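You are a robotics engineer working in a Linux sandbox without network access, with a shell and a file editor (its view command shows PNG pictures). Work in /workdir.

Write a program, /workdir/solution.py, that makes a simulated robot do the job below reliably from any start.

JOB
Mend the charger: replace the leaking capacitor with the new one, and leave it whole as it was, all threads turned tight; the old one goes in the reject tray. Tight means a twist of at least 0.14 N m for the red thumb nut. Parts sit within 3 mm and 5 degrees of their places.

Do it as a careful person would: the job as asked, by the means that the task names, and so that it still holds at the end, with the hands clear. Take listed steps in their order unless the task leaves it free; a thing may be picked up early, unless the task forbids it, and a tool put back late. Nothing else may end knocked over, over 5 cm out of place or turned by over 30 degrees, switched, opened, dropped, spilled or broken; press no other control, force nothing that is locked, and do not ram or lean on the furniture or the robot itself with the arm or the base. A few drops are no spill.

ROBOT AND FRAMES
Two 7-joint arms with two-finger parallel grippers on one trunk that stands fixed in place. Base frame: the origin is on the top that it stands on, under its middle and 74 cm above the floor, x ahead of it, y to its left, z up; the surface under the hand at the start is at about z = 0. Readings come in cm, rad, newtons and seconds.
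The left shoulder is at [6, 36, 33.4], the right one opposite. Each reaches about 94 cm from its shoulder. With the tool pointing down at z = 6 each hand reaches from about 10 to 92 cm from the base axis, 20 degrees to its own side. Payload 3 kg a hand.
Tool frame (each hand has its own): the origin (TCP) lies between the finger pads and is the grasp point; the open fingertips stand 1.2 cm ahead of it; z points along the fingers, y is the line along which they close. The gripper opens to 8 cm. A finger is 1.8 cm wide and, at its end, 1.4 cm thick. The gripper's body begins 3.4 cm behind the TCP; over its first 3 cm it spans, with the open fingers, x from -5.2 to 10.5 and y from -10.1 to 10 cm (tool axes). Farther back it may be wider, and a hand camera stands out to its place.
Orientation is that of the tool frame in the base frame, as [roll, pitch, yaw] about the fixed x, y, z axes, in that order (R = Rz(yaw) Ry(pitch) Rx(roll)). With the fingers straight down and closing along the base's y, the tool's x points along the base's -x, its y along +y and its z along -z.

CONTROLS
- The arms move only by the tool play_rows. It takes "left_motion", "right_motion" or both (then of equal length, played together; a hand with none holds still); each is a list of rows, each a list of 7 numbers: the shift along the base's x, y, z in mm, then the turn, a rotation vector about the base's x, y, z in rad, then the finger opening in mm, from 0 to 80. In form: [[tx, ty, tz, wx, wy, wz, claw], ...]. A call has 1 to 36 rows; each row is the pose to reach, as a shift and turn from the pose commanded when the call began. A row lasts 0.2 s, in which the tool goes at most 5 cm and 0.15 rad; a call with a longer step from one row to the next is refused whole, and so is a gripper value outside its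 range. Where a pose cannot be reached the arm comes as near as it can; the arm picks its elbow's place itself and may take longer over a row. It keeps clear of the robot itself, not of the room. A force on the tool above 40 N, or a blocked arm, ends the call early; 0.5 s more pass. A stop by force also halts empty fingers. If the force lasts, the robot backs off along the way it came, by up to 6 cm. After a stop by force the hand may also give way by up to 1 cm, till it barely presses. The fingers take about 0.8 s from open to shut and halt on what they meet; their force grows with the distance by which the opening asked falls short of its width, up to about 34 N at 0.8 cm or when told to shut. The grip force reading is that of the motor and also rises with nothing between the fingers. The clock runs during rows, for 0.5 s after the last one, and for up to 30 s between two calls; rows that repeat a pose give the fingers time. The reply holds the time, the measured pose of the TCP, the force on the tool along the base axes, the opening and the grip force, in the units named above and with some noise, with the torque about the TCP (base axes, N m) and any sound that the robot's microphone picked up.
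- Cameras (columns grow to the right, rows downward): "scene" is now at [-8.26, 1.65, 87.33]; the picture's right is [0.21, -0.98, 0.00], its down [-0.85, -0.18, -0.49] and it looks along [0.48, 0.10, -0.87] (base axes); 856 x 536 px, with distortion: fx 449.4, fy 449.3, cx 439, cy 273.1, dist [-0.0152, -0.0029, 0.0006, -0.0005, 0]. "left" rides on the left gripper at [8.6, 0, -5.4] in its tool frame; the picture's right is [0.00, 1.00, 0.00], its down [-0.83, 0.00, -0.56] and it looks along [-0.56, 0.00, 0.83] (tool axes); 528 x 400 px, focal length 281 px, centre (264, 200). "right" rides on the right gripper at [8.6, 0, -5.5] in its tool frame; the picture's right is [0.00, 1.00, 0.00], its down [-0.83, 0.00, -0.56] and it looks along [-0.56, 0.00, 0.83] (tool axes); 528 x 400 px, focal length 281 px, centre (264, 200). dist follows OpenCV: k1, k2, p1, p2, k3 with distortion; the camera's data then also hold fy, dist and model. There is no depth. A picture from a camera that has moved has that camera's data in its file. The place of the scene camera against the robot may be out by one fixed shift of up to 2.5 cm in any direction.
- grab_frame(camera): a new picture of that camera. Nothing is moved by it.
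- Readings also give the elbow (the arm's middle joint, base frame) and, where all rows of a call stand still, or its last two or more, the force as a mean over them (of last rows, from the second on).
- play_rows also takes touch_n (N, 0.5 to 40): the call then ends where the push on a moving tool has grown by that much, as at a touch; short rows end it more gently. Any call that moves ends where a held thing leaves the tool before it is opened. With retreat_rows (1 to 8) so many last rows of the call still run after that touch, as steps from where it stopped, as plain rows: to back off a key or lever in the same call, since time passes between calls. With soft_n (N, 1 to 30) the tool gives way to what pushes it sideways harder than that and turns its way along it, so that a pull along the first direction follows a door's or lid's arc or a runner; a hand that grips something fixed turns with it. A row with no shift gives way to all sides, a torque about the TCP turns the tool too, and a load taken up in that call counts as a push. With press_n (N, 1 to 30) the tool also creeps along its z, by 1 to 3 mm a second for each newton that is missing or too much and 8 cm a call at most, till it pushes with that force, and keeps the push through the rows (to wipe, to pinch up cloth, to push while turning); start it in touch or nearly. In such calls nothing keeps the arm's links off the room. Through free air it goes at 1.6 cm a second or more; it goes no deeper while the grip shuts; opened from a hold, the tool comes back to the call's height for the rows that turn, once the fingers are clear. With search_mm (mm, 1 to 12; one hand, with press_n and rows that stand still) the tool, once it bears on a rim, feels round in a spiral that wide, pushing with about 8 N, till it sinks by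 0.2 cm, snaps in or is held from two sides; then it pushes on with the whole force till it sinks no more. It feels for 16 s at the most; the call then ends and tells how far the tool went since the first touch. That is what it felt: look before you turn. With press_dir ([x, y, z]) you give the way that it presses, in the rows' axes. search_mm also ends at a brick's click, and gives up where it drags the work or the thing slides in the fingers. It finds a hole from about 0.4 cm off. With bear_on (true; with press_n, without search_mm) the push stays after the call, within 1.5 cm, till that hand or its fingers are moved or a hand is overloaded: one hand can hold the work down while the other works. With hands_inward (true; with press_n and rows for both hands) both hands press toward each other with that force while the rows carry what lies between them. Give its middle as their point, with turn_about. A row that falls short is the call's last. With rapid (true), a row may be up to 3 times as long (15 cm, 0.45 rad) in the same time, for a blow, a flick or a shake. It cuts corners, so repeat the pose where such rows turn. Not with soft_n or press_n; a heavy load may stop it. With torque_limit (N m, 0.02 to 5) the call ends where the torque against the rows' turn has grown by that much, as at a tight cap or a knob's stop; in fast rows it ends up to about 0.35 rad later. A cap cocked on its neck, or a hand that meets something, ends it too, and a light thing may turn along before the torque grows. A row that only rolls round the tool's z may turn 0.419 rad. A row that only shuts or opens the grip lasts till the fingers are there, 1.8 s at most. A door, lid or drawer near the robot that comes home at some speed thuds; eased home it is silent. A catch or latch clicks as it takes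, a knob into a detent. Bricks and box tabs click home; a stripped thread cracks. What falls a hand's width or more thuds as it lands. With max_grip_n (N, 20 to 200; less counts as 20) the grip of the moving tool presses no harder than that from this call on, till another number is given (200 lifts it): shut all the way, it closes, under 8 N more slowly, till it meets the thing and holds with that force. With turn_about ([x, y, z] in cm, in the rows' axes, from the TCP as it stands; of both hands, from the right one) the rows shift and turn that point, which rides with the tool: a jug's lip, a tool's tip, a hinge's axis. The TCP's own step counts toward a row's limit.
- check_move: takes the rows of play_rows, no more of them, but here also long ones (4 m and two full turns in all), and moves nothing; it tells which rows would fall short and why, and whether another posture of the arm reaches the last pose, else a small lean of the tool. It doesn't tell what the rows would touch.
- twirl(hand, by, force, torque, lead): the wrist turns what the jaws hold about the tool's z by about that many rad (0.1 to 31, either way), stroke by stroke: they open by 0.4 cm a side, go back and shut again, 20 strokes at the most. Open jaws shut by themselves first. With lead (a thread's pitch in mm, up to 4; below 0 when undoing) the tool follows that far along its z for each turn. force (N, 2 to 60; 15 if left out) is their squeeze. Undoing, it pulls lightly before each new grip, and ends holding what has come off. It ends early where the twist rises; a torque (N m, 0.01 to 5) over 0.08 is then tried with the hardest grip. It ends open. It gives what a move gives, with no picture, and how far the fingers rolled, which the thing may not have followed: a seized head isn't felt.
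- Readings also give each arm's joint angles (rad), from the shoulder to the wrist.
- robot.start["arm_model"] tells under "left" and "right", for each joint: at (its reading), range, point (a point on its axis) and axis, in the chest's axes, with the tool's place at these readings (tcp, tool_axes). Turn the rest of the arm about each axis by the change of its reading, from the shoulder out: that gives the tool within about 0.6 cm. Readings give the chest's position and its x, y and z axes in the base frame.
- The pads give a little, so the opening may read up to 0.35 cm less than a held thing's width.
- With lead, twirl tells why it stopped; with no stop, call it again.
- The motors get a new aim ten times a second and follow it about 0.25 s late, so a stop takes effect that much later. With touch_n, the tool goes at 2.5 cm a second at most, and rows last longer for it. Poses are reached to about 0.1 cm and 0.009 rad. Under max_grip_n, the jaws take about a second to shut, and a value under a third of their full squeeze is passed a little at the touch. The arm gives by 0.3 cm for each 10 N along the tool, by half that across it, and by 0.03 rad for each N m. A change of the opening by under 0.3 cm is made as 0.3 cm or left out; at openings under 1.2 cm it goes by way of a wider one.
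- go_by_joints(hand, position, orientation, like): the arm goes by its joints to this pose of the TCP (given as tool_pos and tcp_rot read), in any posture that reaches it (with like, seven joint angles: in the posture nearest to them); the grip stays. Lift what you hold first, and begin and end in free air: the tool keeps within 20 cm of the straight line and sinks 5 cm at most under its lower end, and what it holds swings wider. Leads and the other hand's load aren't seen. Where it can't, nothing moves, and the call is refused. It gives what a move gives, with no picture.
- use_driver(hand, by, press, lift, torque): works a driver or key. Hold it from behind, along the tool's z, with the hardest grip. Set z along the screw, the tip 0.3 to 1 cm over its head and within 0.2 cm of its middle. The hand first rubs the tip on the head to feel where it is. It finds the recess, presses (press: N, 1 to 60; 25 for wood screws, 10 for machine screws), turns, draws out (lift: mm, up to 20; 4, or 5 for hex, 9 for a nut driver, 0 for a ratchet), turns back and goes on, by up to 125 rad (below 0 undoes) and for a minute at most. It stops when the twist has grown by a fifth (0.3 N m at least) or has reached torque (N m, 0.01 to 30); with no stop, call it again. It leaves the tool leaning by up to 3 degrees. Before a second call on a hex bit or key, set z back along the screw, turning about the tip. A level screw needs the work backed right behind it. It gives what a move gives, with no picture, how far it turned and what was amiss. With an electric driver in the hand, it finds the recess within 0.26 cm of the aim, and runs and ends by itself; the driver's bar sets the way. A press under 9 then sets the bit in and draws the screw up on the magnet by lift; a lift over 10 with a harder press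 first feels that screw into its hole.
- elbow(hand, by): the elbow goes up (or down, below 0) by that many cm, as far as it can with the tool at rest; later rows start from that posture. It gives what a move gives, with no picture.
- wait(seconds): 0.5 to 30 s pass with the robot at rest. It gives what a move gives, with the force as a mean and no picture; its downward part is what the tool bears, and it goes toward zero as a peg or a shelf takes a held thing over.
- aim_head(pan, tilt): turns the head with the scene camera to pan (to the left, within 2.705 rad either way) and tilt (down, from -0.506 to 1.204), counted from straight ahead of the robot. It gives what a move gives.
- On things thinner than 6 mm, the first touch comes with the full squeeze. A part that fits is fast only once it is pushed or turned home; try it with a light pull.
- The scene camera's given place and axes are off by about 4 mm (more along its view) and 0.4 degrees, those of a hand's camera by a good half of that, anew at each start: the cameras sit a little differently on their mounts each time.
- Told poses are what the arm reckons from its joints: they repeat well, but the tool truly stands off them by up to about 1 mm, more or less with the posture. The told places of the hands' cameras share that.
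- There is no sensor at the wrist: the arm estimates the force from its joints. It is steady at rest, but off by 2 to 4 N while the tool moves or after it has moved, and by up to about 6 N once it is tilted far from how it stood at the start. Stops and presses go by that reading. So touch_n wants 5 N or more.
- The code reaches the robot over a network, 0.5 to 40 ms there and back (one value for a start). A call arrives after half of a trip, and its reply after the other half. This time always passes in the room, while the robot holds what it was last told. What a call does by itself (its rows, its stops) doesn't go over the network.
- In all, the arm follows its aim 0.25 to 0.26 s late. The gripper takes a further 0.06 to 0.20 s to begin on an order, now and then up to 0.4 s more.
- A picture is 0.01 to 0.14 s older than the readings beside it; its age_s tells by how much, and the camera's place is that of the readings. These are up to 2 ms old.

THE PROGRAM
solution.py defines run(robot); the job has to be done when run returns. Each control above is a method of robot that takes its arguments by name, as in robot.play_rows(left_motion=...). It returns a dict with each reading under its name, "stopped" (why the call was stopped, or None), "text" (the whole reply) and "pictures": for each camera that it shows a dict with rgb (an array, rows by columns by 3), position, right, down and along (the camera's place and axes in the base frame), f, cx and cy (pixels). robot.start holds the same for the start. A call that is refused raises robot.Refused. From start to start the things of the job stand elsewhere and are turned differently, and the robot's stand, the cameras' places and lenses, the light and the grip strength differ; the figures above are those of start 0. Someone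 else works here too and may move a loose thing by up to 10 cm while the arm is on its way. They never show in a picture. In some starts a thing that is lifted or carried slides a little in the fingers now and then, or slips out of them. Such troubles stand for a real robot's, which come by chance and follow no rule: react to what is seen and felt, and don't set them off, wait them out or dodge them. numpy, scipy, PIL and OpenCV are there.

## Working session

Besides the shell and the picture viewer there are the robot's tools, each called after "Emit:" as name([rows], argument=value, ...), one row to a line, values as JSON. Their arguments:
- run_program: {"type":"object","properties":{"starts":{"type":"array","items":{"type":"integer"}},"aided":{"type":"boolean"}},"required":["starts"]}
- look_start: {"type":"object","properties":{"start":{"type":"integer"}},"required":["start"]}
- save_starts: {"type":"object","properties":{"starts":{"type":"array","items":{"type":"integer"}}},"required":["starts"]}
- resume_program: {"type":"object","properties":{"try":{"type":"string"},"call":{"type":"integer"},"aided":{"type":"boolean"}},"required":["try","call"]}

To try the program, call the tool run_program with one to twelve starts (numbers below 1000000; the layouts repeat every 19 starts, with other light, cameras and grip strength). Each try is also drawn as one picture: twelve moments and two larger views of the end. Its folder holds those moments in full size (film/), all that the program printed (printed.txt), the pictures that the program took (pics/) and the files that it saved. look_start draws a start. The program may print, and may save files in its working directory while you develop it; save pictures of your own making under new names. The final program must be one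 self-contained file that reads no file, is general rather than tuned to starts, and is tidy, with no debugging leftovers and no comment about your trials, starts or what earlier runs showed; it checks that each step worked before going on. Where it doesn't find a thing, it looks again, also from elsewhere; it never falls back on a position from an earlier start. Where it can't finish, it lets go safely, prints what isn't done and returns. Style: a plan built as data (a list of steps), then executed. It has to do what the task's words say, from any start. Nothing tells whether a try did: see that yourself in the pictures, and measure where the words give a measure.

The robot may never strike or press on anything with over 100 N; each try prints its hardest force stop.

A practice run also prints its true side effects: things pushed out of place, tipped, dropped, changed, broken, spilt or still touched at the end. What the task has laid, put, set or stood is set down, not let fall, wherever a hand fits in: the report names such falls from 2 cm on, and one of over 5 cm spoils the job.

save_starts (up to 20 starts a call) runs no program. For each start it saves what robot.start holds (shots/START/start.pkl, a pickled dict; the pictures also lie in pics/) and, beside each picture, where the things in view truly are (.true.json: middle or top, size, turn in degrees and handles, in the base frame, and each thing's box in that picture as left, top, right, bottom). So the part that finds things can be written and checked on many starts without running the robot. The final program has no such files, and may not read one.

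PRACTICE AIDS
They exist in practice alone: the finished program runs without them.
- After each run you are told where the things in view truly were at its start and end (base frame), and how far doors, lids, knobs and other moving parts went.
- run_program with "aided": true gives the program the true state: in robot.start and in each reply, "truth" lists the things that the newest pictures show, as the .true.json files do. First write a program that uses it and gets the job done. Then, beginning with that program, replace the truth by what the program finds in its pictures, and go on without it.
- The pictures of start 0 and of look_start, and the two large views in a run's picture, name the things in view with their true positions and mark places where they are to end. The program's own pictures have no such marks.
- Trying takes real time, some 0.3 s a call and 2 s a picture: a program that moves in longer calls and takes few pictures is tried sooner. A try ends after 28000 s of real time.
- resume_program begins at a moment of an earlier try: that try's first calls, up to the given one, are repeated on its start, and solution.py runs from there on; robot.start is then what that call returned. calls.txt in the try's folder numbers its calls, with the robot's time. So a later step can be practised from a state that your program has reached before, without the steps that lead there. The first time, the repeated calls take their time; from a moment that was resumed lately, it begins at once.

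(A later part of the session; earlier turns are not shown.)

View /tmp/m.png

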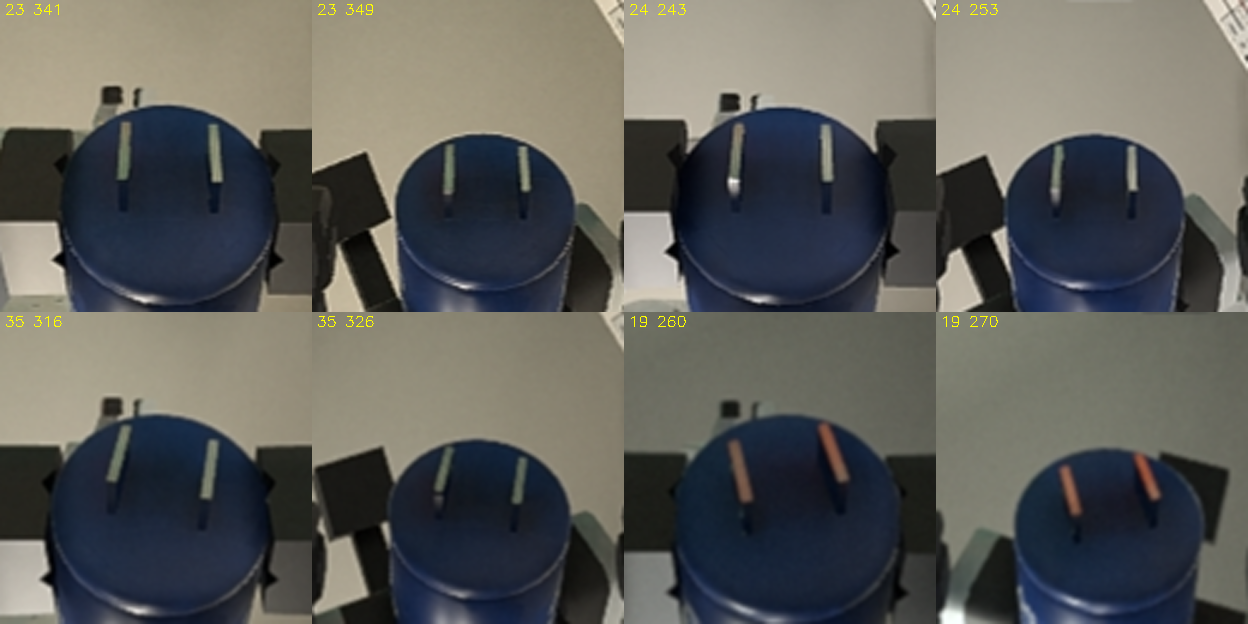

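```bash
cd /workdir && cat build.sh && wc -l src/*.py && cat src/a_head.py src/b_arm.py
```

```text
#!/bin/bash
# build.sh -> clean solution; build.sh x.py ... -> with dev hook and extra files
cd /workdir
if [ $# = 0 ]; then cat src/*.py > solution.py; else (cat src/*.py dev/hook.py; for f in "$@"; do cat dev/$f; done) > solution.py; fi
python3 -m py_compile solution.py
   88 src/a_head.py
  230 src/b_arm.py
  215 src/c_view.py
  153 src/d_parts.py
  167 src/e_find.py
  517 src/f_work.py
   50 src/g_plan.py
 1420 total
"""Mend the charger: swap the leaking capacitor for the new one and close it up again.

The right hand does the work. The left hand takes the new capacitor off the bench and passes
it over end first, so that the right hand holds it upright. Everything is found with the hand
cameras, by fitting the outlines of the parts to the pictures.

Lengths are in cm and angles in rad. A pose is a 4 x 4 matrix in the base frame.
"""
import itertools
import math
from collections import namedtuple
from dataclasses import dataclass, replace

import cv2
import numpy as np
from scipy.ndimage import map_coordinates
from scipy.optimize import least_squares
from scipy.spatial.transform import Rotation


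class Trouble(Exception):
    """Something did not work; the step may be tried again."""


# ---------------------------------------------------------------- poses

deg = math.radians
UPRIGHT = np.eye(4)
FLIP = np.diag([-1.0, 1.0, -1.0, 1.0])


def shift(x=0.0, y=0.0, z=0.0):
    pose = np.eye(4)
    pose[:3, 3] = x, y, z
    return pose


def turn(x=0.0, y=0.0, z=0.0):
    """The turn by a rotation vector."""
    pose = np.eye(4)
    pose[:3, :3] = Rotation.from_rotvec([x, y, z]).as_matrix()
    return pose


def nudge(step):
    """The pose of a shift (first three numbers) and a turn (last three)."""
    return shift(*step[:3]) @ turn(*step[3:])


def inverse(pose):
    return np.linalg.inv(pose)


def place_of(pose):
    return pose[:3, 3].copy()


def turn_of(pose):
    return Rotation.from_matrix(pose[:3, :3]).as_rotvec()


def yaw_of(pose):
    return math.atan2(pose[1, 0], pose[0, 0])


def carry(pose, points):
    return np.asarray(points, float) @ pose[:3, :3].T + pose[:3, 3]


def level(x, y, z, yaw):
    return shift(x, y, z) @ turn(z=yaw)


def at_height(pose, z):
    return shift(z=z - pose[2, 3]) @ pose


def apart(a, b):
    """Distance and angle between two poses."""
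    return np.linalg.norm(a[:3, 3] - b[:3, 3]), np.linalg.norm(turn_of(a @ inverse(b)))


def unit(vector):
    return vector / np.maximum(np.linalg.norm(vector, axis=-1, keepdims=True), 1e-9)


def wrap(angle, period=2 * math.pi):
    return (angle + period / 2) % period - period / 2


# ---------------------------------------------------------------- arms

TRAVEL = 18.0       # height of the tool at which whatever it carries clears the charger
RESTING = 29.0      # height of the tool at rest
NEAREST = 28.5      # how near to its own shoulder a hand works well
SQUEEZE = 0.9       # how far under a part's width the fingers are sent to hold it


class Station:
    """The robot and its newest readings."""

    def __init__(self, robot):
        self.robot, self.readings = robot, robot.start

    def call(self, control, **arguments):
        try:
            reply = getattr(self.robot, control)(**arguments)
        except self.robot.Refused as refusal:
            raise Trouble(f"{control} was refused: {refusal}") from refusal
        self.readings = {**self.readings, **reply}
        return reply


class Arm:
    """One arm with its gripper and its camera."""

    def __init__(self, station, side, travel, way_out):
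        model = station.readings["arm_model"][side]
        self.station, self.side = station, side
        self.travel = travel        # the height at which it crosses the bench
        self.way_out = way_out      # the bearings by which it swings to its place of rest
        self.shoulder = np.add(model["point"][0], station.readings["chest position"])
        self.outward = math.copysign(1.0, self.shoulder[1])
        self.roll_middle = np.mean(model["range"][6])
        self.opening = min(8.0, self.gap)
        self.mount = np.zeros(6)    # how the camera truly sits against its told place
        self.white = None           # the mat's colour as this camera sees it
        self.load = None            # the part in the fingers

    def read(self, name):
        return np.array(self.station.readings[f"{self.side}_{name}"], float)

    @property
    def pose(self):
        pose = shift(*self.read("tool_pos"))
        pose[:3, :3] = Rotation.from_euler("xyz", self.read("tcp_rot")).as_matrix()
        return pose

    @property
    def gap(self):
        return float(self.read("finger_gap"))

    def look(self):
        picture = self.station.call("grab_frame", camera=self.side)["pictures"][self.side]
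        if self.white is None:
            self.white = mat_colour(picture["rgb"])
        return View(picture, self)

    def reach_to(self, pose):
        """The level line from the shoulder to the wrist of a tool pose."""
        return (carry(pose, [0, 0, -21]) - self.shoulder)[:2]

    def bearing(self, pose):
        return math.atan2(*self.reach_to(pose)[::-1])

    def roll_at(self, pose):
        """The last joint's angle from its middle, with the tool pointing down at this pose."""
        return wrap(self.bearing(pose) - yaw_of(pose @ FLIP) + self.outward * self.roll_middle)

    def rolled(self, pose, roll):
        """A downward pose, turned so that the last joint stands this far from its middle."""
        return pose @ turn(z=roll - self.roll_at(pose))

    def strain(self, pose):
        """How far a downward pose lies outside the range in which the arm moves freely."""
        own = np.linalg.norm(self.reach_to(pose))
        other = math.dist(pose[:2, 3], self.shoulder[:2] * [1, -1])
        return np.maximum([NEAREST - own, own - 80, 17 - other, 10 * (abs(self.roll_at(pose)) - 2.15)], 0).sum()

    def tucked(self, bearing, height):
        """The pose near the shoulder in which the arm points along a bearing."""
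        return level(*self.shoulder[:2], height, bearing) @ shift(NEAREST + 7) @ FLIP

    def path(self, goals, stride):
        """Poses for rows through the goals, rolling the way that the wrist has room."""
        start, poses = self.pose, []
        roll = -self.outward * (self.read("joint angles")[6] - self.roll_middle)
        for goal in goals:
            axis = np.cross(start[:3, 2], goal[:3, 2])
            lean = math.atan2(np.linalg.norm(axis), start[:3, 2] @ goal[:3, 2])
            leaning = unit(axis) * lean
            twist = yaw_of(inverse(turn(*leaning) @ start) @ goal)
            roll += self.bearing(goal) - self.bearing(start)
            twist = wrap(roll + twist) - roll
            roll += twist
            way = place_of(goal) - place_of(start)
            count = math.ceil(max(np.linalg.norm(way) / stride, (lean + abs(twist)) / 0.14, 1))
            for part in np.r_[np.arange(1, count + 1) / count, 1.0]:
                pose = turn(*(leaning * part)) @ start @ turn(z=twist * part)
                pose[:3, 3] = place_of(start) + way * part
                poses.append(pose)
            start = goal
        return poses

    def rows(self, origin, poses):
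        """The rows that lead through the poses; their turns count on past half a circle."""
        rows, last = [], np.zeros(3)
        for pose in poses:
            turned = turn_of(pose @ inverse(origin))
            last = min((turned, turned - 2 * math.pi * unit(turned)), key=lambda way: np.linalg.norm(way - last))
            rows.append([float(v) for v in (*10 * (place_of(pose) - place_of(origin)), *last, 10 * self.opening)])
        return rows

    def play(self, rows, **options):
        reply = self.station.call("play_rows", **{f"{self.side}_motion": rows}, **options)
        if self.has_lost_load():
            raise Trouble(f"the {self.load.name} slipped out of the fingers")
        return reply

    def stand(self, **options):
        """Play rows that stand still."""
        return self.play(self.rows(UPRIGHT, [UPRIGHT] * 2), **options)

    def has_lost_load(self):
        return self.load is not None and self.gap < self.opening + 0.35

    def move(self, *goals, stride=3.5, touch=None):
        """Go through the goals in straight lines. With touch, tell whether something was met."""
        origin, poses = self.pose, self.path(goals, stride)
        options = {"touch_n": touch} if touch else {}
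        for first in range(0, len(poses), 36):
            batch = poses[first:first + 36]
            reply = self.play(self.rows(origin, batch), **options)
            if reply["stopped"] and touch:
                return True
            if reply["stopped"]:
                raise Trouble(f"the {self.side} hand was stopped: {reply['stopped']}")
            distance, angle = apart(self.pose, batch[-1])
            if "out of reach" in reply["text"] and (distance > 0.5 or angle > 0.05):
                raise Trouble(f"the {self.side} hand cannot reach {place_of(batch[-1]).round()}")
            origin = batch[-1]
        return False

    def route(self, goal):
        """The way up, across and down to a goal, bending round the arm's own shoulder."""
        start, height = self.pose, max(self.travel, goal[2, 3])
        ends = [[at_height(pose, height)] if pose[2, 3] < height - 0.5 else [] for pose in (start, goal)]
        line = np.linspace(place_of(start), place_of(goal), 30)[:, :2] - self.shoulder[:2]
        x, y = line[np.linalg.norm(line, axis=1).argmin()]
        bends = []
        if math.hypot(x, y) < min(NEAREST, *np.linalg.norm(line[[0, -1]], axis=1)) - 1:
            first, last = self.bearing(start), self.bearing(goal)
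            bearings = np.linspace(first, last, 2 + math.ceil(abs(last - first) / deg(45)))
            bends = [self.tucked(bearing, height) for bearing in bearings[1:-1]]
        return (*ends[0], *bends, *ends[1], goal)

    def fly(self, goal):
        """Go to a goal over the top of everything, with the elbow up."""
        along, elbow = unit(self.reach_to(self.pose)), self.read("elbow") - self.shoulder
        if abs(along[0] * elbow[1] - along[1] * elbow[0]) > 8:
            self.station.call("elbow", hand=self.side, by=30)
        self.move(*self.route(goal))

    def swing(self, bearings):
        """Turn about the shoulder from bearing to bearing, in the arm's plain posture."""
        for bearing in bearings:
            pose = self.tucked(bearing, RESTING)
            self.station.call("go_by_joints", hand=self.side, position=place_of(pose).tolist(),
                              orientation=Rotation.from_matrix(pose[:3, :3]).as_euler("xyz").tolist(),
                              like=[-self.outward * bearing, -0.6, 0, 2.7, 0, 1.0, 0])

    def is_resting(self):
        return apart(self.pose, self.tucked(self.way_out[-1], RESTING))[0] < 2

    def is_twisted(self):
        """Whether the upper arm has rolled over, which leaves it little room to move."""
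        return abs(self.read("joint angles")[2]) > 1.5

    def retire(self):
        """Go to the place of rest, out of the other arm's way."""
        if not self.is_resting():
            self.fly(self.tucked(self.way_out[0], RESTING))
            self.swing(self.way_out)

    def wake(self):
        """Get ready to move over the bench."""
        if self.is_twisted():
            self.retire()
        if self.is_resting():
            self.swing(self.way_out[-2::-1])

    def settle(self, goal):
        """Go to a goal nearby and take up what the joints' friction leaves of the move."""
        for _ in range(3):
            self.move(goal, stride=1.5)
            distance, angle = apart(self.pose, goal)
            if distance < 0.07 and angle < 0.008:
                return

    def can_reach(self, goal):
        origin, poses = self.pose, self.path(self.route(goal), 3.5)
        picked = np.linspace(0, len(poses) - 1, min(len(poses), 24)).round().astype(int)
        rows = self.rows(origin, [poses[i] for i in picked])
        return "fall short" not in self.station.call("check_move", **{f"{self.side}_motion": rows})["text"]

    def grip(self, opening):
        """Set the opening and tell the gap that results."""
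        self.opening = opening
        self.stand()
        return self.gap

    def twirl(self, by, **options):
        reply = self.station.call("twirl", hand=self.side, by=by, **options)
        self.opening = self.gap - (SQUEEZE if "still held" in reply["text"] else 0.0)
        return reply

    def wring(self):
        """Turn on with the hardest grip, so far that the fingers slip; tell the twist that this took."""
        def twists(*steps):
            for step in steps:
                self.move(self.pose @ turn(z=step))
                yield self.read("torque")[2]

        opening, idle = self.opening, np.mean([*twists(*[-0.12] * 6, 0.04, 0.04)])
        self.grip(0.0)
        loaded = np.convolve([*twists(*[0.08] * 16)], np.ones(3) / 3, "valid").max()
        self.grip(opening)
        return loaded - idle
```

```bash
cd /workdir && cat src/c_view.py src/d_parts.py
```

```text
# ---------------------------------------------------------------- pictures

# Hue (degrees), saturation and lightness of each material, in log colour ratios against the mat.
COLOURS = {
    "mat": ((-165, -118), (0.14, 0.40), (-1.5, 1.0)),
    "green": ((-165, -115), (0.45, 9.0), (-2.0, 1.0)),
    "red": ((-24, 20), (0.40, 9.0), (-2.5, 1.5)),
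    "orange": ((-50, -10), (0.45, 9.0), (-1.8, 1.5)),
    "brown": ((-90, -35), (0.22, 9.0), (-2.5, -0.1)),
    "beige": ((-115, -30), (0.05, 0.35), (-1.8, 1.5)),
    "steel blue": ((130, 175), (0.15, 0.65), (-2.0, 1.0)),
    "blue": ((95, 148), (0.28, 9.0), (-2.4, 1.0)),
    "grey": ((-180, 180), (0.0, 0.10), (-0.9, 1.0)),
    "white": ((-180, 180), (0.0, 0.22), (0.05, 3.0)),
}
CONTRASTS = {"darker": -1, "lighter": 1}
MAT_TINT = np.array([-0.19, -0.15])


def tints(rgb):
    """Log red and log blue over green, and log brightness."""
    smooth = cv2.GaussianBlur(rgb.astype(np.float32), (0, 0), 1.0) + 4
    return np.log(np.dstack([smooth[..., 0] / smooth[..., 1], smooth[..., 2] / smooth[..., 1],
                             smooth.mean(axis=2)]))


def mat_colour(rgb):
    """The commonest greenish colour in a picture, which serves as the white balance."""
    values = tints(rgb).reshape(-1, 3)
    values = values[(values[:, 0] + values[:, 1] < -0.18) & (values[:, 2] > 3.2)]
    centre = np.median(values, axis=0)
    for radius in (0.15, 0.08, 0.05):
        centre = np.median(values[np.linalg.norm(values[:, :2] - centre[:2], axis=1) < radius], axis=0)
    return centre


def hull_of(pixels):
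    return cv2.convexHull(pixels.astype(np.float32), returnPoints=False)[:, 0]


class View:
    """A picture of a hand camera, with the pose that it was taken from."""

    def __init__(self, picture, arm):
        self.arm, self.tool, self.gap = arm, arm.pose, arm.gap
        self.rgb = picture["rgb"]
        self.smooth = cv2.GaussianBlur(self.rgb.astype(np.float32), (0, 0), 0.7)
        self.focal, self.centre = picture["f"], np.array([picture["cx"], picture["cy"]]) - 0.5
        self.told = shift(*picture["position"])
        axes = np.array([picture[name] for name in ("right", "down", "along")]).T
        self.told[:3, :3] = Rotation.from_matrix(axes).as_matrix()
        self.masks = {}
        self.hidden = self.cover([carry(self.tool, finger) for finger in fingers(self.gap)])

    def ignoring(self, part):
        """This view without the pixels that a part covers."""
        grown = cv2.dilate(self.cover(part.solids).view(np.uint8), np.ones((15, 15), np.uint8))
        self.hidden = self.hidden | (grown > 0)
        return self

    @property
    def camera(self):
        return self.told @ nudge(self.arm.mount)

    def project(self, points, camera=None):
        """Pixels of points in the base frame; those behind the camera land far outside."""
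        local = carry(inverse(self.camera if camera is None else camera), points)
        return self.centre + self.focal * local[..., :2] / np.maximum(local[..., 2:], 0.01)

    def at_level(self, pixel, z):
        """The point at height z that a pixel shows."""
        camera = self.camera
        ray = camera[:3, :3] @ np.r_[(pixel - self.centre) / self.focal, 1.0]
        return place_of(camera) + ray * (z - camera[2, 3]) / min(ray[2], -1e-3)

    def cover(self, solids):
        """The mask of the pixels that these convex solids cover."""
        mask = np.zeros(self.rgb.shape[:2], np.uint8)
        for corners in solids:
            pixels = np.clip(self.project(corners), -5000, 5000)
            cv2.fillConvexPoly(mask, (8 * pixels[hull_of(pixels)]).round().astype(np.int32), 1, shift=3)
        return mask > 0

    def mask(self, colour):
        """The pixels of a material."""
        if not self.masks:
            tint = tints(self.rgb) - self.arm.white
            red, blue = tint[..., 0] + MAT_TINT[0], tint[..., 1] + MAT_TINT[1]
            values = np.degrees(np.arctan2(blue, red)), np.hypot(red, blue), tint[..., 2]
            for name, ranges in COLOURS.items():
                self.masks[name] = np.all([(low <= value) & (value <= high)
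                                           for value, (low, high) in zip(values, ranges)], axis=0)
        return self.masks[colour]

    def read(self, mask, pixels, beyond=False):
        """A mask's values at the pixels."""
        return map_coordinates(mask.view(np.uint8), [pixels[..., 1], pixels[..., 0]], order=0,
                               cval=beyond) > 0

    def bare_mat(self):
        """The pixels that lie well within a wide stretch of mat."""
        mask = cv2.erode((self.mask("mat") & ~self.hidden).view(np.uint8), np.ones((5, 5), np.uint8))
        _, labels, stats, _ = cv2.connectedComponentsWithStats(mask)
        return (mask > 0) & (stats[labels, cv2.CC_STAT_AREA] > 2500)

    def edges(self, pixels, normals, inside, outside, reach):
        """How far along each normal the one material gives way to the other; NaN where it does not."""
        steps = np.arange(-reach - 3, reach + 3.1, 0.5)
        line = pixels[:, None] + steps[None, :, None] * normals[:, None]
        colour = cv2.remap(self.smooth, line.astype(np.float32), None, cv2.INTER_CUBIC)
        slope = np.linalg.norm(np.gradient(colour, 0.5, axis=1), axis=2)
        if inside == "any":
            fits = slope[:, 6:-6] > 2
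        elif inside in CONTRASTS:
            fits = CONTRASTS[inside] * (colour[:, 3:-9, 0] - colour[:, 9:-3, 0]) > 8
        else:
            within = self.read(self.mask(inside), line)
            beyond = self.read(self.mask(outside), line) if outside else ~within
            fits = (within[:, :-12] | within[:, 2:-10]) & (beyond[:, 12:] | beyond[:, 10:-2])
        fits &= ~self.read(self.hidden, line[:, 8:-4], beyond=True)
        before, peak, after = slope[:, 5:-7], slope[:, 6:-6], slope[:, 7:-5]
        merit = peak * fits * (peak >= before) * (peak > after) / (1 + (steps[6:-6] / reach) ** 2)
        best = np.arange(len(pixels)), merit.argmax(axis=1)
        bend = np.minimum(before[best] + after[best] - 2 * peak[best], -1e-6)
        offset = steps[6:-6][best[1]] + 0.25 * (before[best] - after[best]) / bend
        return np.where(merit[best] > 1.0, offset, np.nan)


# ---------------------------------------------------------------- fitting outlines

Patch = namedtuple("Patch", "corners colour around", defaults=(None, None))


def outline(view, patches, pose):
    """For each patch, points on its visible outline (part frame), their pixels and outward normals.

    Patches are convex and listed from the bottom up. A flat one shows only from above.
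    """
    eye = carry(inverse(pose), place_of(view.camera))
    shown = [patch for patch in patches if np.ptp(patch.corners[:, 2]) > 0 or eye[2] > patch.corners[0, 2]]
    if eye[2] < 0:
        shown.reverse()
    rims = []
    for patch in shown:
        pixels = np.clip(view.project(carry(pose, patch.corners)), -5000, 5000)
        order = hull_of(pixels)
        rims.append((patch.corners[np.r_[order, order[0]]], pixels[np.r_[order, order[0]]]))
    for index, (patch, (corners, rim)) in enumerate(zip(shown, rims)):
        sides = np.diff(rim, axis=0)
        run = np.r_[0, np.cumsum(np.linalg.norm(sides, axis=1))]
        along = np.interp(np.arange(1.0, run[-1], 3.0), run, np.arange(len(run)))
        side, part = along.astype(int), (along % 1)[:, None]
        points = corners[side] * (1 - part) + corners[side + 1] * part
        pixels = view.project(carry(pose, points))
        normals = unit(sides[side] @ [[0, -1], [1, 0]])
        keep = ~view.read(view.hidden, pixels + normals, beyond=True)
        for other, (_, cover) in enumerate(rims):
            if other > index or (other < index and shown[other].colour == patch.colour):
                edge = np.diff(cover, axis=0) @ [[0, -1], [1, 0]]
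                probe = pixels + 2 * normals
                keep &= (probe @ edge.T > (cover[:-1] * edge).sum(axis=1)).any(axis=1)
        if patch.colour and keep.any():
            yield patch, points[keep], pixels[keep], normals[keep]


Fit = namedtuple("Fit", "pose support merit mount", defaults=(0.0, 0.0, None))


def fit(patches, pose, views, slack, frame=None, mount_slack=(0,) * 6, reaches=(10, 5, 3, 2)):
    """Move a part so that its outlines meet the edges in the views.

    slack holds how far it may plausibly shift and turn along the axes of the frame (its own, if
    none is given), mount_slack the same for the camera on its mount. The support is the share of
    the outline that was found in place; the merit also grows with that outline's length.
    """
    frame = pose if frame is None else frame
    scale = np.r_[slack, mount_slack].astype(float)
    free = scale > 0
    arm = views[0].arm
    mount = arm.mount

    def unpack(values):
        step = np.zeros(12)
        step[free] = values * scale[free]
        return frame @ nudge(step[:6]) @ inverse(frame) @ pose, mount + step[6:]

    def misses(values, matches):
        moved, sitting = unpack(values)
        return np.concatenate([
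            ((view.project(carry(moved, points), view.told @ nudge(sitting)) - edge) * normals).sum(axis=1)
            for view, points, edge, normals in matches])

    values, support = np.zeros(free.sum()), 0.0
    for reach in reaches:
        moved, arm.mount = unpack(values)
        matches, total = [], 0
        for view in views:
            for patch, points, pixels, normals in outline(view, patches, moved):
                offsets = view.edges(pixels, normals, patch.colour, patch.around, reach)
                good = np.isfinite(offsets)
                total += len(points)
                matches.append((view, points[good], (pixels + offsets[:, None] * normals)[good], normals[good]))
        arm.mount = mount
        if sum(len(match[1]) for match in matches) < 8:
            return Fit(pose)

        def cost(values):
            miss = misses(values, matches)
            return np.r_[miss / np.sqrt(1 + (4 * miss / reach) ** 2) / 1.5, values]
        values = least_squares(cost, values, max_nfev=12, xtol=1e-4).x
        support = (np.abs(misses(values, matches)) < 1.2).sum() / total
    moved, sitting = unpack(values)
    return Fit(moved, support, (support - 0.25) * total, sitting)


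# ---------------------------------------------------------------- the parts

def box(x, y, z):
    """The corners of a box with these ranges; a single number is a half width."""
    ranges = [(-span, span) if np.isscalar(span) else span for span in (x, y, z)]
    return np.unique(np.array(list(itertools.product(*ranges)), float), axis=0)


def drum(radius, *heights, x=0.0):
    """The corners of an upright cylinder, or with one height of a disc."""
    angles = np.linspace(0, 2 * math.pi, 40, endpoint=False)
    return np.array([(x + radius * math.cos(a), radius * math.sin(a), z) for z in heights for a in angles])


def fingers(gap):
    """The solids of both fingers in the tool frame."""
    half = gap / 2
    tip = box(1.0, (half + 0.3, half + 1.7), (-1.6, 1.3))
    link = np.vstack([box(1.1, (half + 0.6, half + 2.0), (-0.5, -0.5)),
                      box(1.8, (half + 2.0, half + 6.5), (-4.5, -4.5))])
    return [solid * [1, side, 1] for solid in (tip, link) for side in (-1, 1)]


def hand_points(opening):
    """Points on the underside of the hand in the tool frame: fingers, body, motor and camera."""
    def grid(xs, ys, z):
        return [(x, y, z) for x in xs for y in ys]
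    half = opening / 2
    return np.array(
        [point for side in (-1, 1) for out, z in ((0.0, 1.2), (0.7, 1.2), (1.4, 1.2), (2.6, -1.0), (3.9, -2.2))
         for point in grid((-0.9, 0, 0.9), [side * (half + out)], z)]
        + grid((-2.1, -1.0, 0, 1.0, 2.1), np.linspace(-10.2, 10.2, 19), -3.2)
        + grid((-5.3, -4.3, -3.3), (-1.7, -0.8, 0, 0.8, 1.7), -4.3)
        + grid(np.linspace(7.4, 11.4, 5), (-1.5, -0.7, 0, 0.7, 1.5), -4.7))


# A part's frame has its origin in the middle of its foot, z up and x along its length. The
# charger's lies on the bench under the socket, with x along the line of the studs.
STUD, STUD_TOP, SOCKET_TOP = 5.8, 11.3, 2.45


@dataclass(eq=False)
class Kind:
    """The shape of a part and how it is handled."""

    patches: list
    mark: tuple             # the colour by which it is spotted, and the patch that has it
    period: float           # the turn about z after which it looks the same; 0 if it is round
    rests: list             # the poses in which it can lie on the bench
    grip: float = 0.0       # the height of the grasp point above its foot
    width: float = 0.0      # the gap of the fingers on it
    opening: float = 0.0    # their gap on the way to it


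def on_its_side(radius, length):
    return shift(z=radius) @ turn(y=deg(90)) @ shift(z=-length / 2)


NUT = Kind(
    [Patch(drum(0.71, 0, 0.45), "red"), Patch(drum(1.08, 0.45, 1.36), "red"), Patch(drum(0.26, 1.37), "darker")],
    ("red", 1), 0, [UPRIGHT], grip=1.45, width=2.1, opening=3.4)
GUARD = Kind(
    [Patch(box(7.4, sides, (0, 1.6)), "steel blue") for sides in ((-2.74, -2.54), (2.54, 2.74))]
    + [Patch(box(7.4, 2.74, (1.45, 1.6)), "steel blue")],
    ("steel blue", 2), math.pi, [UPRIGHT], grip=1.65, width=5.45, opening=7.0)
SLEEVE = Kind(
    [Patch(drum(0.75, 0, 3.2), "beige"), Patch(drum(0.285, 3.21), "darker")],
    ("beige", 0), 0, [UPRIGHT, on_its_side(0.75, 3.2)], grip=2.7, width=1.43, opening=2.8)
BOARD = Kind(
    [Patch(box(7.19, 2.39, (0, 0.16)), "green")]
    + [Patch(drum(0.9, 0.17, x=x), "beige", "green") for x in (-STUD, STUD)]
    + [Patch(box((-3.79, -2.97), 1.32, (0.16, 1.16)), "red"), Patch(box(2.04, 1.49, (0.16, 2.41)), "darker")],
    ("green", 0), 2 * math.pi, [UPRIGHT], grip=1.8, width=2.95, opening=4.4)
BLADES = [Patch(box(0.4, (y - 0.06, y + 0.06), (-0.7, 0)), "lighter") for y in (-0.6, 0.6)]
BLADE_TIPS = [Patch(box(0.4, (y - 0.06, y + 0.06), (-0.7, -0.69)), "lighter") for y in (-0.6, 0.6)]
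BLADE_END = BLADE_TIPS + [Patch(drum(1.45, 0.5, 3.95)), Patch(drum(1.43, 0, 0.1), "any")]
BARREL = [Patch(drum(1.48, 0, 3.97), "any")]
NEW_CAPACITOR = Kind(
    BLADES + [Patch(drum(1.46, 0, 3.92), "blue")],
    ("blue", 2), math.pi, [on_its_side(1.5, 4.0)], grip=3.6, width=2.87, opening=4.6)
OLD_CAPACITOR = replace(NEW_CAPACITOR, patches=[Patch(drum(1.45, 0, 3.95), "brown")], mark=("brown", 0))
TRAY = Kind([Patch(box(5.5, 4.5, (0, 2.8)), "orange", "mat")], ("orange", 0), math.pi, [UPRIGHT])
CHARGER = Kind(
    [Patch(box(8.45, (-10.14, 3.72), (0, 1.48)), "grey", "mat"),
     Patch(box(1.5, 1.5, (SOCKET_TOP, SOCKET_TOP)), "lighter"),
     Patch(box((-7.6, -5.4), (-9.2, -5.8), (1.5, 3.2))),
     Patch(box(2.4, (-9.9, -5.1), (2.5, 6.0))),
     Patch(box(3.9, (-8.7, -6.3), (1.5, 7.17))),
     Patch(box(2.47, (-8.31, -6.64), (7.18, 7.18)), "lighter")]
    + [Patch(drum(0.45, 1.5, 6.7, x=x)) for x in (-STUD, STUD)]
    + [Patch(drum(0.25, 6.7, STUD_TOP, x=x)) for x in (-STUD, STUD)],
    ("white", 5), 2 * math.pi, [UPRIGHT])

# What the charger is made of, from the bottom up, and where each part sits on it.
STACK = {
    "old capacitor": (OLD_CAPACITOR, shift(z=SOCKET_TOP)),
    "new capacitor": (NEW_CAPACITOR, shift(z=SOCKET_TOP)),
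    "board": (BOARD, shift(z=6.7)),
    "first sleeve": (SLEEVE, shift(-STUD, 0, 6.86)),
    "second sleeve": (SLEEVE, shift(STUD, 0, 6.86)),
    "guard": (GUARD, shift(z=8.6)),
    "first nut": (NUT, shift(-STUD, 0, 10.23)),
    "second nut": (NUT, shift(STUD, 0, 10.23)),
}


def solids_of(kind, pose):
    return [carry(pose, patch.corners) for patch in kind.patches]


def middle_of(kind, pose):
    corners = np.vstack(solids_of(kind, pose))
    return (corners.min(axis=0) + corners.max(axis=0)) / 2


def is_lying(pose):
    return abs(pose[2, 2]) < 0.7


class Part:
    """A thing of the job and what is known of where it is.

    It rides on a carrier (the charger or an arm) or else lies on the bench. offset is its pose on
    the carrier or on the bench, and None while that is not known.
    """

    def __init__(self, name, kind, seat=None):
        self.name, self.kind, self.seat = name, kind, seat
        self.carrier, self.offset = None, None
        self.is_ready = False   # whether the hand holds it as it is needed for fitting
        self.parking = None     # the pose on the bench that is kept free for it
        self.lost_over = None   # the place where it last left the fingers

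    @property
    def pose(self):
        return self.offset if self.carrier is None else self.carrier.pose @ self.offset

    @property
    def solids(self):
        return solids_of(self.kind, self.pose)

    @property
    def middle(self):
        return middle_of(self.kind, self.pose)

    def is_lost(self):
        self.lost_over, self.carrier, self.offset = self.middle, None, None

    def rides_on(self, carrier, pose):
        self.carrier = carrier
        self.offset = pose if carrier is None else inverse(carrier.pose) @ pose
```

```bash
cd /workdir && cat src/e_find.py
```

```text
# ---------------------------------------------------------------- spotting parts

ON_BENCH = (0.7, 0.7, 0, 0, 0, 0.15)
ANYWHERE = (0.7, 0.7, 0.7, 0.1, 0.1, 0.15)
BASES = (((0, 0), 6.5), ((6, 36), 11.5), ((6, -36), 11.5))
CELL, CORNER = 0.5, np.array([-4.0, -40.0])
GRID = CORNER + CELL * np.dstack(np.meshgrid(np.arange(140), np.arange(210), indexing="ij"))


def footing(pose):
    """The level frame at the origin of a pose."""
    return shift(*place_of(pose))


def blobs(view, colour):
    """The convex outlines of the patches of a colour."""
    mask = (view.mask(colour) & ~view.hidden).view(np.uint8)
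    mask = cv2.morphologyEx(mask, cv2.MORPH_OPEN, np.ones((2, 2), np.uint8))
    contours, _ = cv2.findContours(mask, cv2.RETR_LIST, cv2.CHAIN_APPROX_SIMPLE)
    return [cv2.convexHull(contour)[:, 0].astype(np.float32) for contour in contours
            if cv2.contourArea(contour) > 40 and cv2.contourArea(contour, True) < 0]


def centroid(polygon):
    moments = cv2.moments(polygon)
    return np.array([moments["m10"], moments["m01"]]) / max(moments["m00"], 1e-6)


def guesses(view, kind, floors):
    """Rough poses in which a part would cover one of the blobs of its colour.

    floors holds the levels that it may lie on, each with a mask of where that level is.
    """
    colour, index = kind.mark

    def shape(pose):
        pixels = np.clip(view.project(carry(pose, kind.patches[index].corners)), -5000, 5000)
        return pixels[hull_of(pixels)].astype(np.float32)

    for blob, rest, (floor, extent) in itertools.product(blobs(view, colour), kind.rests, floors):
        middle = carry(rest, kind.patches[index].corners).mean(axis=0)
        spot, area = view.at_level(centroid(blob), floor + middle[2]), cv2.contourArea(blob)
        if not values_at(extent, spot[None], beyond=False)[0]:
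            continue
        poses = [level(*spot, yaw) @ shift(*-middle) @ rest for yaw in np.arange(0, math.pi, deg(7.5))]
        if not 0.4 < area / max(cv2.contourArea(shape(poses[0])), 1.0) < 2.5:
            continue
        common = np.array([cv2.intersectConvexConvex(blob, shape(pose))[0] for pose in poses])
        overlap = common / (area + np.array([cv2.contourArea(shape(pose)) for pose in poses]) - common)
        if overlap.max() > 0.5:
            yield from lookalikes(kind, poses[overlap.argmax()], spot)


def lookalikes(kind, pose, middle):
    """A pose and those with the same rough outline: turned end for end, or rolled over."""
    ends = [pose, shift(*middle) @ turn(z=math.pi) @ shift(*-middle) @ pose]
    if is_lying(pose) and kind.period:
        return [end @ turn(z=deg(roll)) for end in ends for roll in (0, 45, 90, 135)]
    return ends if kind.period > math.pi else ends[:1]


def shape_of(thing, riders):
    """The patches of a thing and of the parts that ride on it."""
    return thing.kind.patches + [patch._replace(corners=carry(part.offset, patch.corners))
                                 for part in riders for patch in part.kind.patches]


class Bench:
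    """What is known of the bench: the things of the job, and where there is room."""

    def __init__(self):
        self.charger, self.tray = Part("charger", CHARGER), Part("reject tray", TRAY)
        self.parts = {name: Part(name, kind, seat) for name, (kind, seat) in STACK.items()}
        for part in self.parts.values():
            if part.kind is not NEW_CAPACITOR:
                part.carrier, part.offset = self.charger, part.seat
        self.heights = np.full(GRID.shape[:2], 30.0, np.float32)

    def riders(self, thing):
        return [part for part in self.parts.values() if part.carrier is thing]

    def placed(self):
        """The things whose places on the bench or the charger are known."""
        return [thing for thing in (self.charger, self.tray, *self.parts.values())
                if thing.offset is not None and not isinstance(thing.carrier, Arm)]

    def floors(self):
        """The levels that a part may have fallen on: the low parts of the bench, and the tops of things."""
        tops = [(solid[:, 2].max(), cells_under(solid, margin=2)) for thing in self.placed()
                if thing is not self.tray for solid in thing.solids]
        return [(0.0, self.relief() < 10)] + tops

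    def recognise(self, thing, view, fallen=False):
        """The pose in which the view shows a thing, or None; a fallen one may lie on top of others."""
        patches, last = shape_of(thing, self.riders(thing)), thing.pose
        twins = [part.middle for part in self.placed() if part.kind is thing.kind and part is not thing]

        def best(poses, least):
            fits = [fit(patches, pose, [view], ANYWHERE if fallen else ON_BENCH, footing(pose)) for pose in poses]
            fits = [found for found in fits if found.support >= least
                    and all(np.linalg.norm(twin - middle_of(thing.kind, found.pose)) > 1.4 for twin in twins)]
            return max(fits, key=lambda found: found.merit, default=Fit(None))

        least = 0.6 if fallen else 0.5
        found = best([] if last is None else lookalikes(thing.kind, last, thing.middle), least)
        if found.support < 0.75:
            floors = self.floors() if fallen else [(0.0, np.ones(GRID.shape[:2], bool))]
            found = max(found, best(guesses(view, thing.kind, floors), least), key=lambda found: found.merit)
        if found.pose is None:
            return None
        reversed_ = last is not None and abs(wrap(yaw_of(found.pose) - yaw_of(last))) > math.pi / 2
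        return found.pose @ turn(z=math.pi) if reversed_ and thing.kind is GUARD else found.pose

    def update_round(self, part, view):
        """Follow the loose parts beside a part, which may have been pushed along with it."""
        for other in self.placed():
            if other.seat is not None and other.carrier is None and 0 < math.dist(other.middle, part.middle) < 8:
                pose = self.recognise(other, view)
                other.offset = other.offset if pose is None else pose

    def note(self, view):
        """Lower the height map wherever the view shows free air with the mat behind it."""
        bare = view.bare_mat()
        for z in (0, 1, 2, 3, 4, 5, 7, 10):
            free = view.read(bare, view.project(np.dstack([GRID, np.full(GRID.shape[:2], z)])))
            self.heights[free] = np.minimum(self.heights[free], z)

    def relief(self, without=None):
        """The height map, with the known things drawn in at their present places.

        Views from above cannot bound the height of narrow things such as leads; they count as low.
        """
        wide = cv2.morphologyEx(self.heights, cv2.MORPH_OPEN, np.ones((15, 15), np.uint8))
        heights = cv2.dilate(np.maximum(wide, np.minimum(self.heights, 2.5)), np.ones((3, 3), np.uint8))
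        solids = [(thing, solid) for thing in self.placed() for solid in thing.solids]
        for _, solid in solids:
            heights[cells_under(solid, margin=3)] = 0
        for centre, radius in BASES:
            heights[np.linalg.norm(GRID - centre, axis=2) < radius] = 30
        return piled_up(heights, [solid for thing, solid in solids if thing is not without])


def cells_under(solid, margin):
    mask = np.zeros(GRID.shape[:2], np.uint8)
    cells = ((solid[hull_of(solid[:, :2]), :2] - CORNER) / CELL).round().astype(np.int32)
    cv2.fillConvexPoly(mask, cells[:, ::-1].copy(), 1)
    return cv2.dilate(mask, np.ones((3, 3), np.uint8), iterations=margin) > 0


def piled_up(relief, solids):
    for solid in solids:
        relief = np.maximum(relief, cells_under(solid, margin=1) * (solid[:, 2].max() + 0.2))
    return relief


def values_at(layer, points, beyond):
    """What a map of the bench holds under the points."""
    cells = ((points[:, :2] - CORNER) / CELL).round().astype(int)
    inside = ((cells >= 0) & (cells < layer.shape)).all(axis=1)
    return np.where(inside, layer[tuple((cells * inside[:, None]).T)], beyond)


def clash(relief, points):
    """How deep the points dip into a height map, all told."""
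    return np.maximum(values_at(relief, points, beyond=30) - np.maximum(points[:, 2], 0), 0).sum()
```

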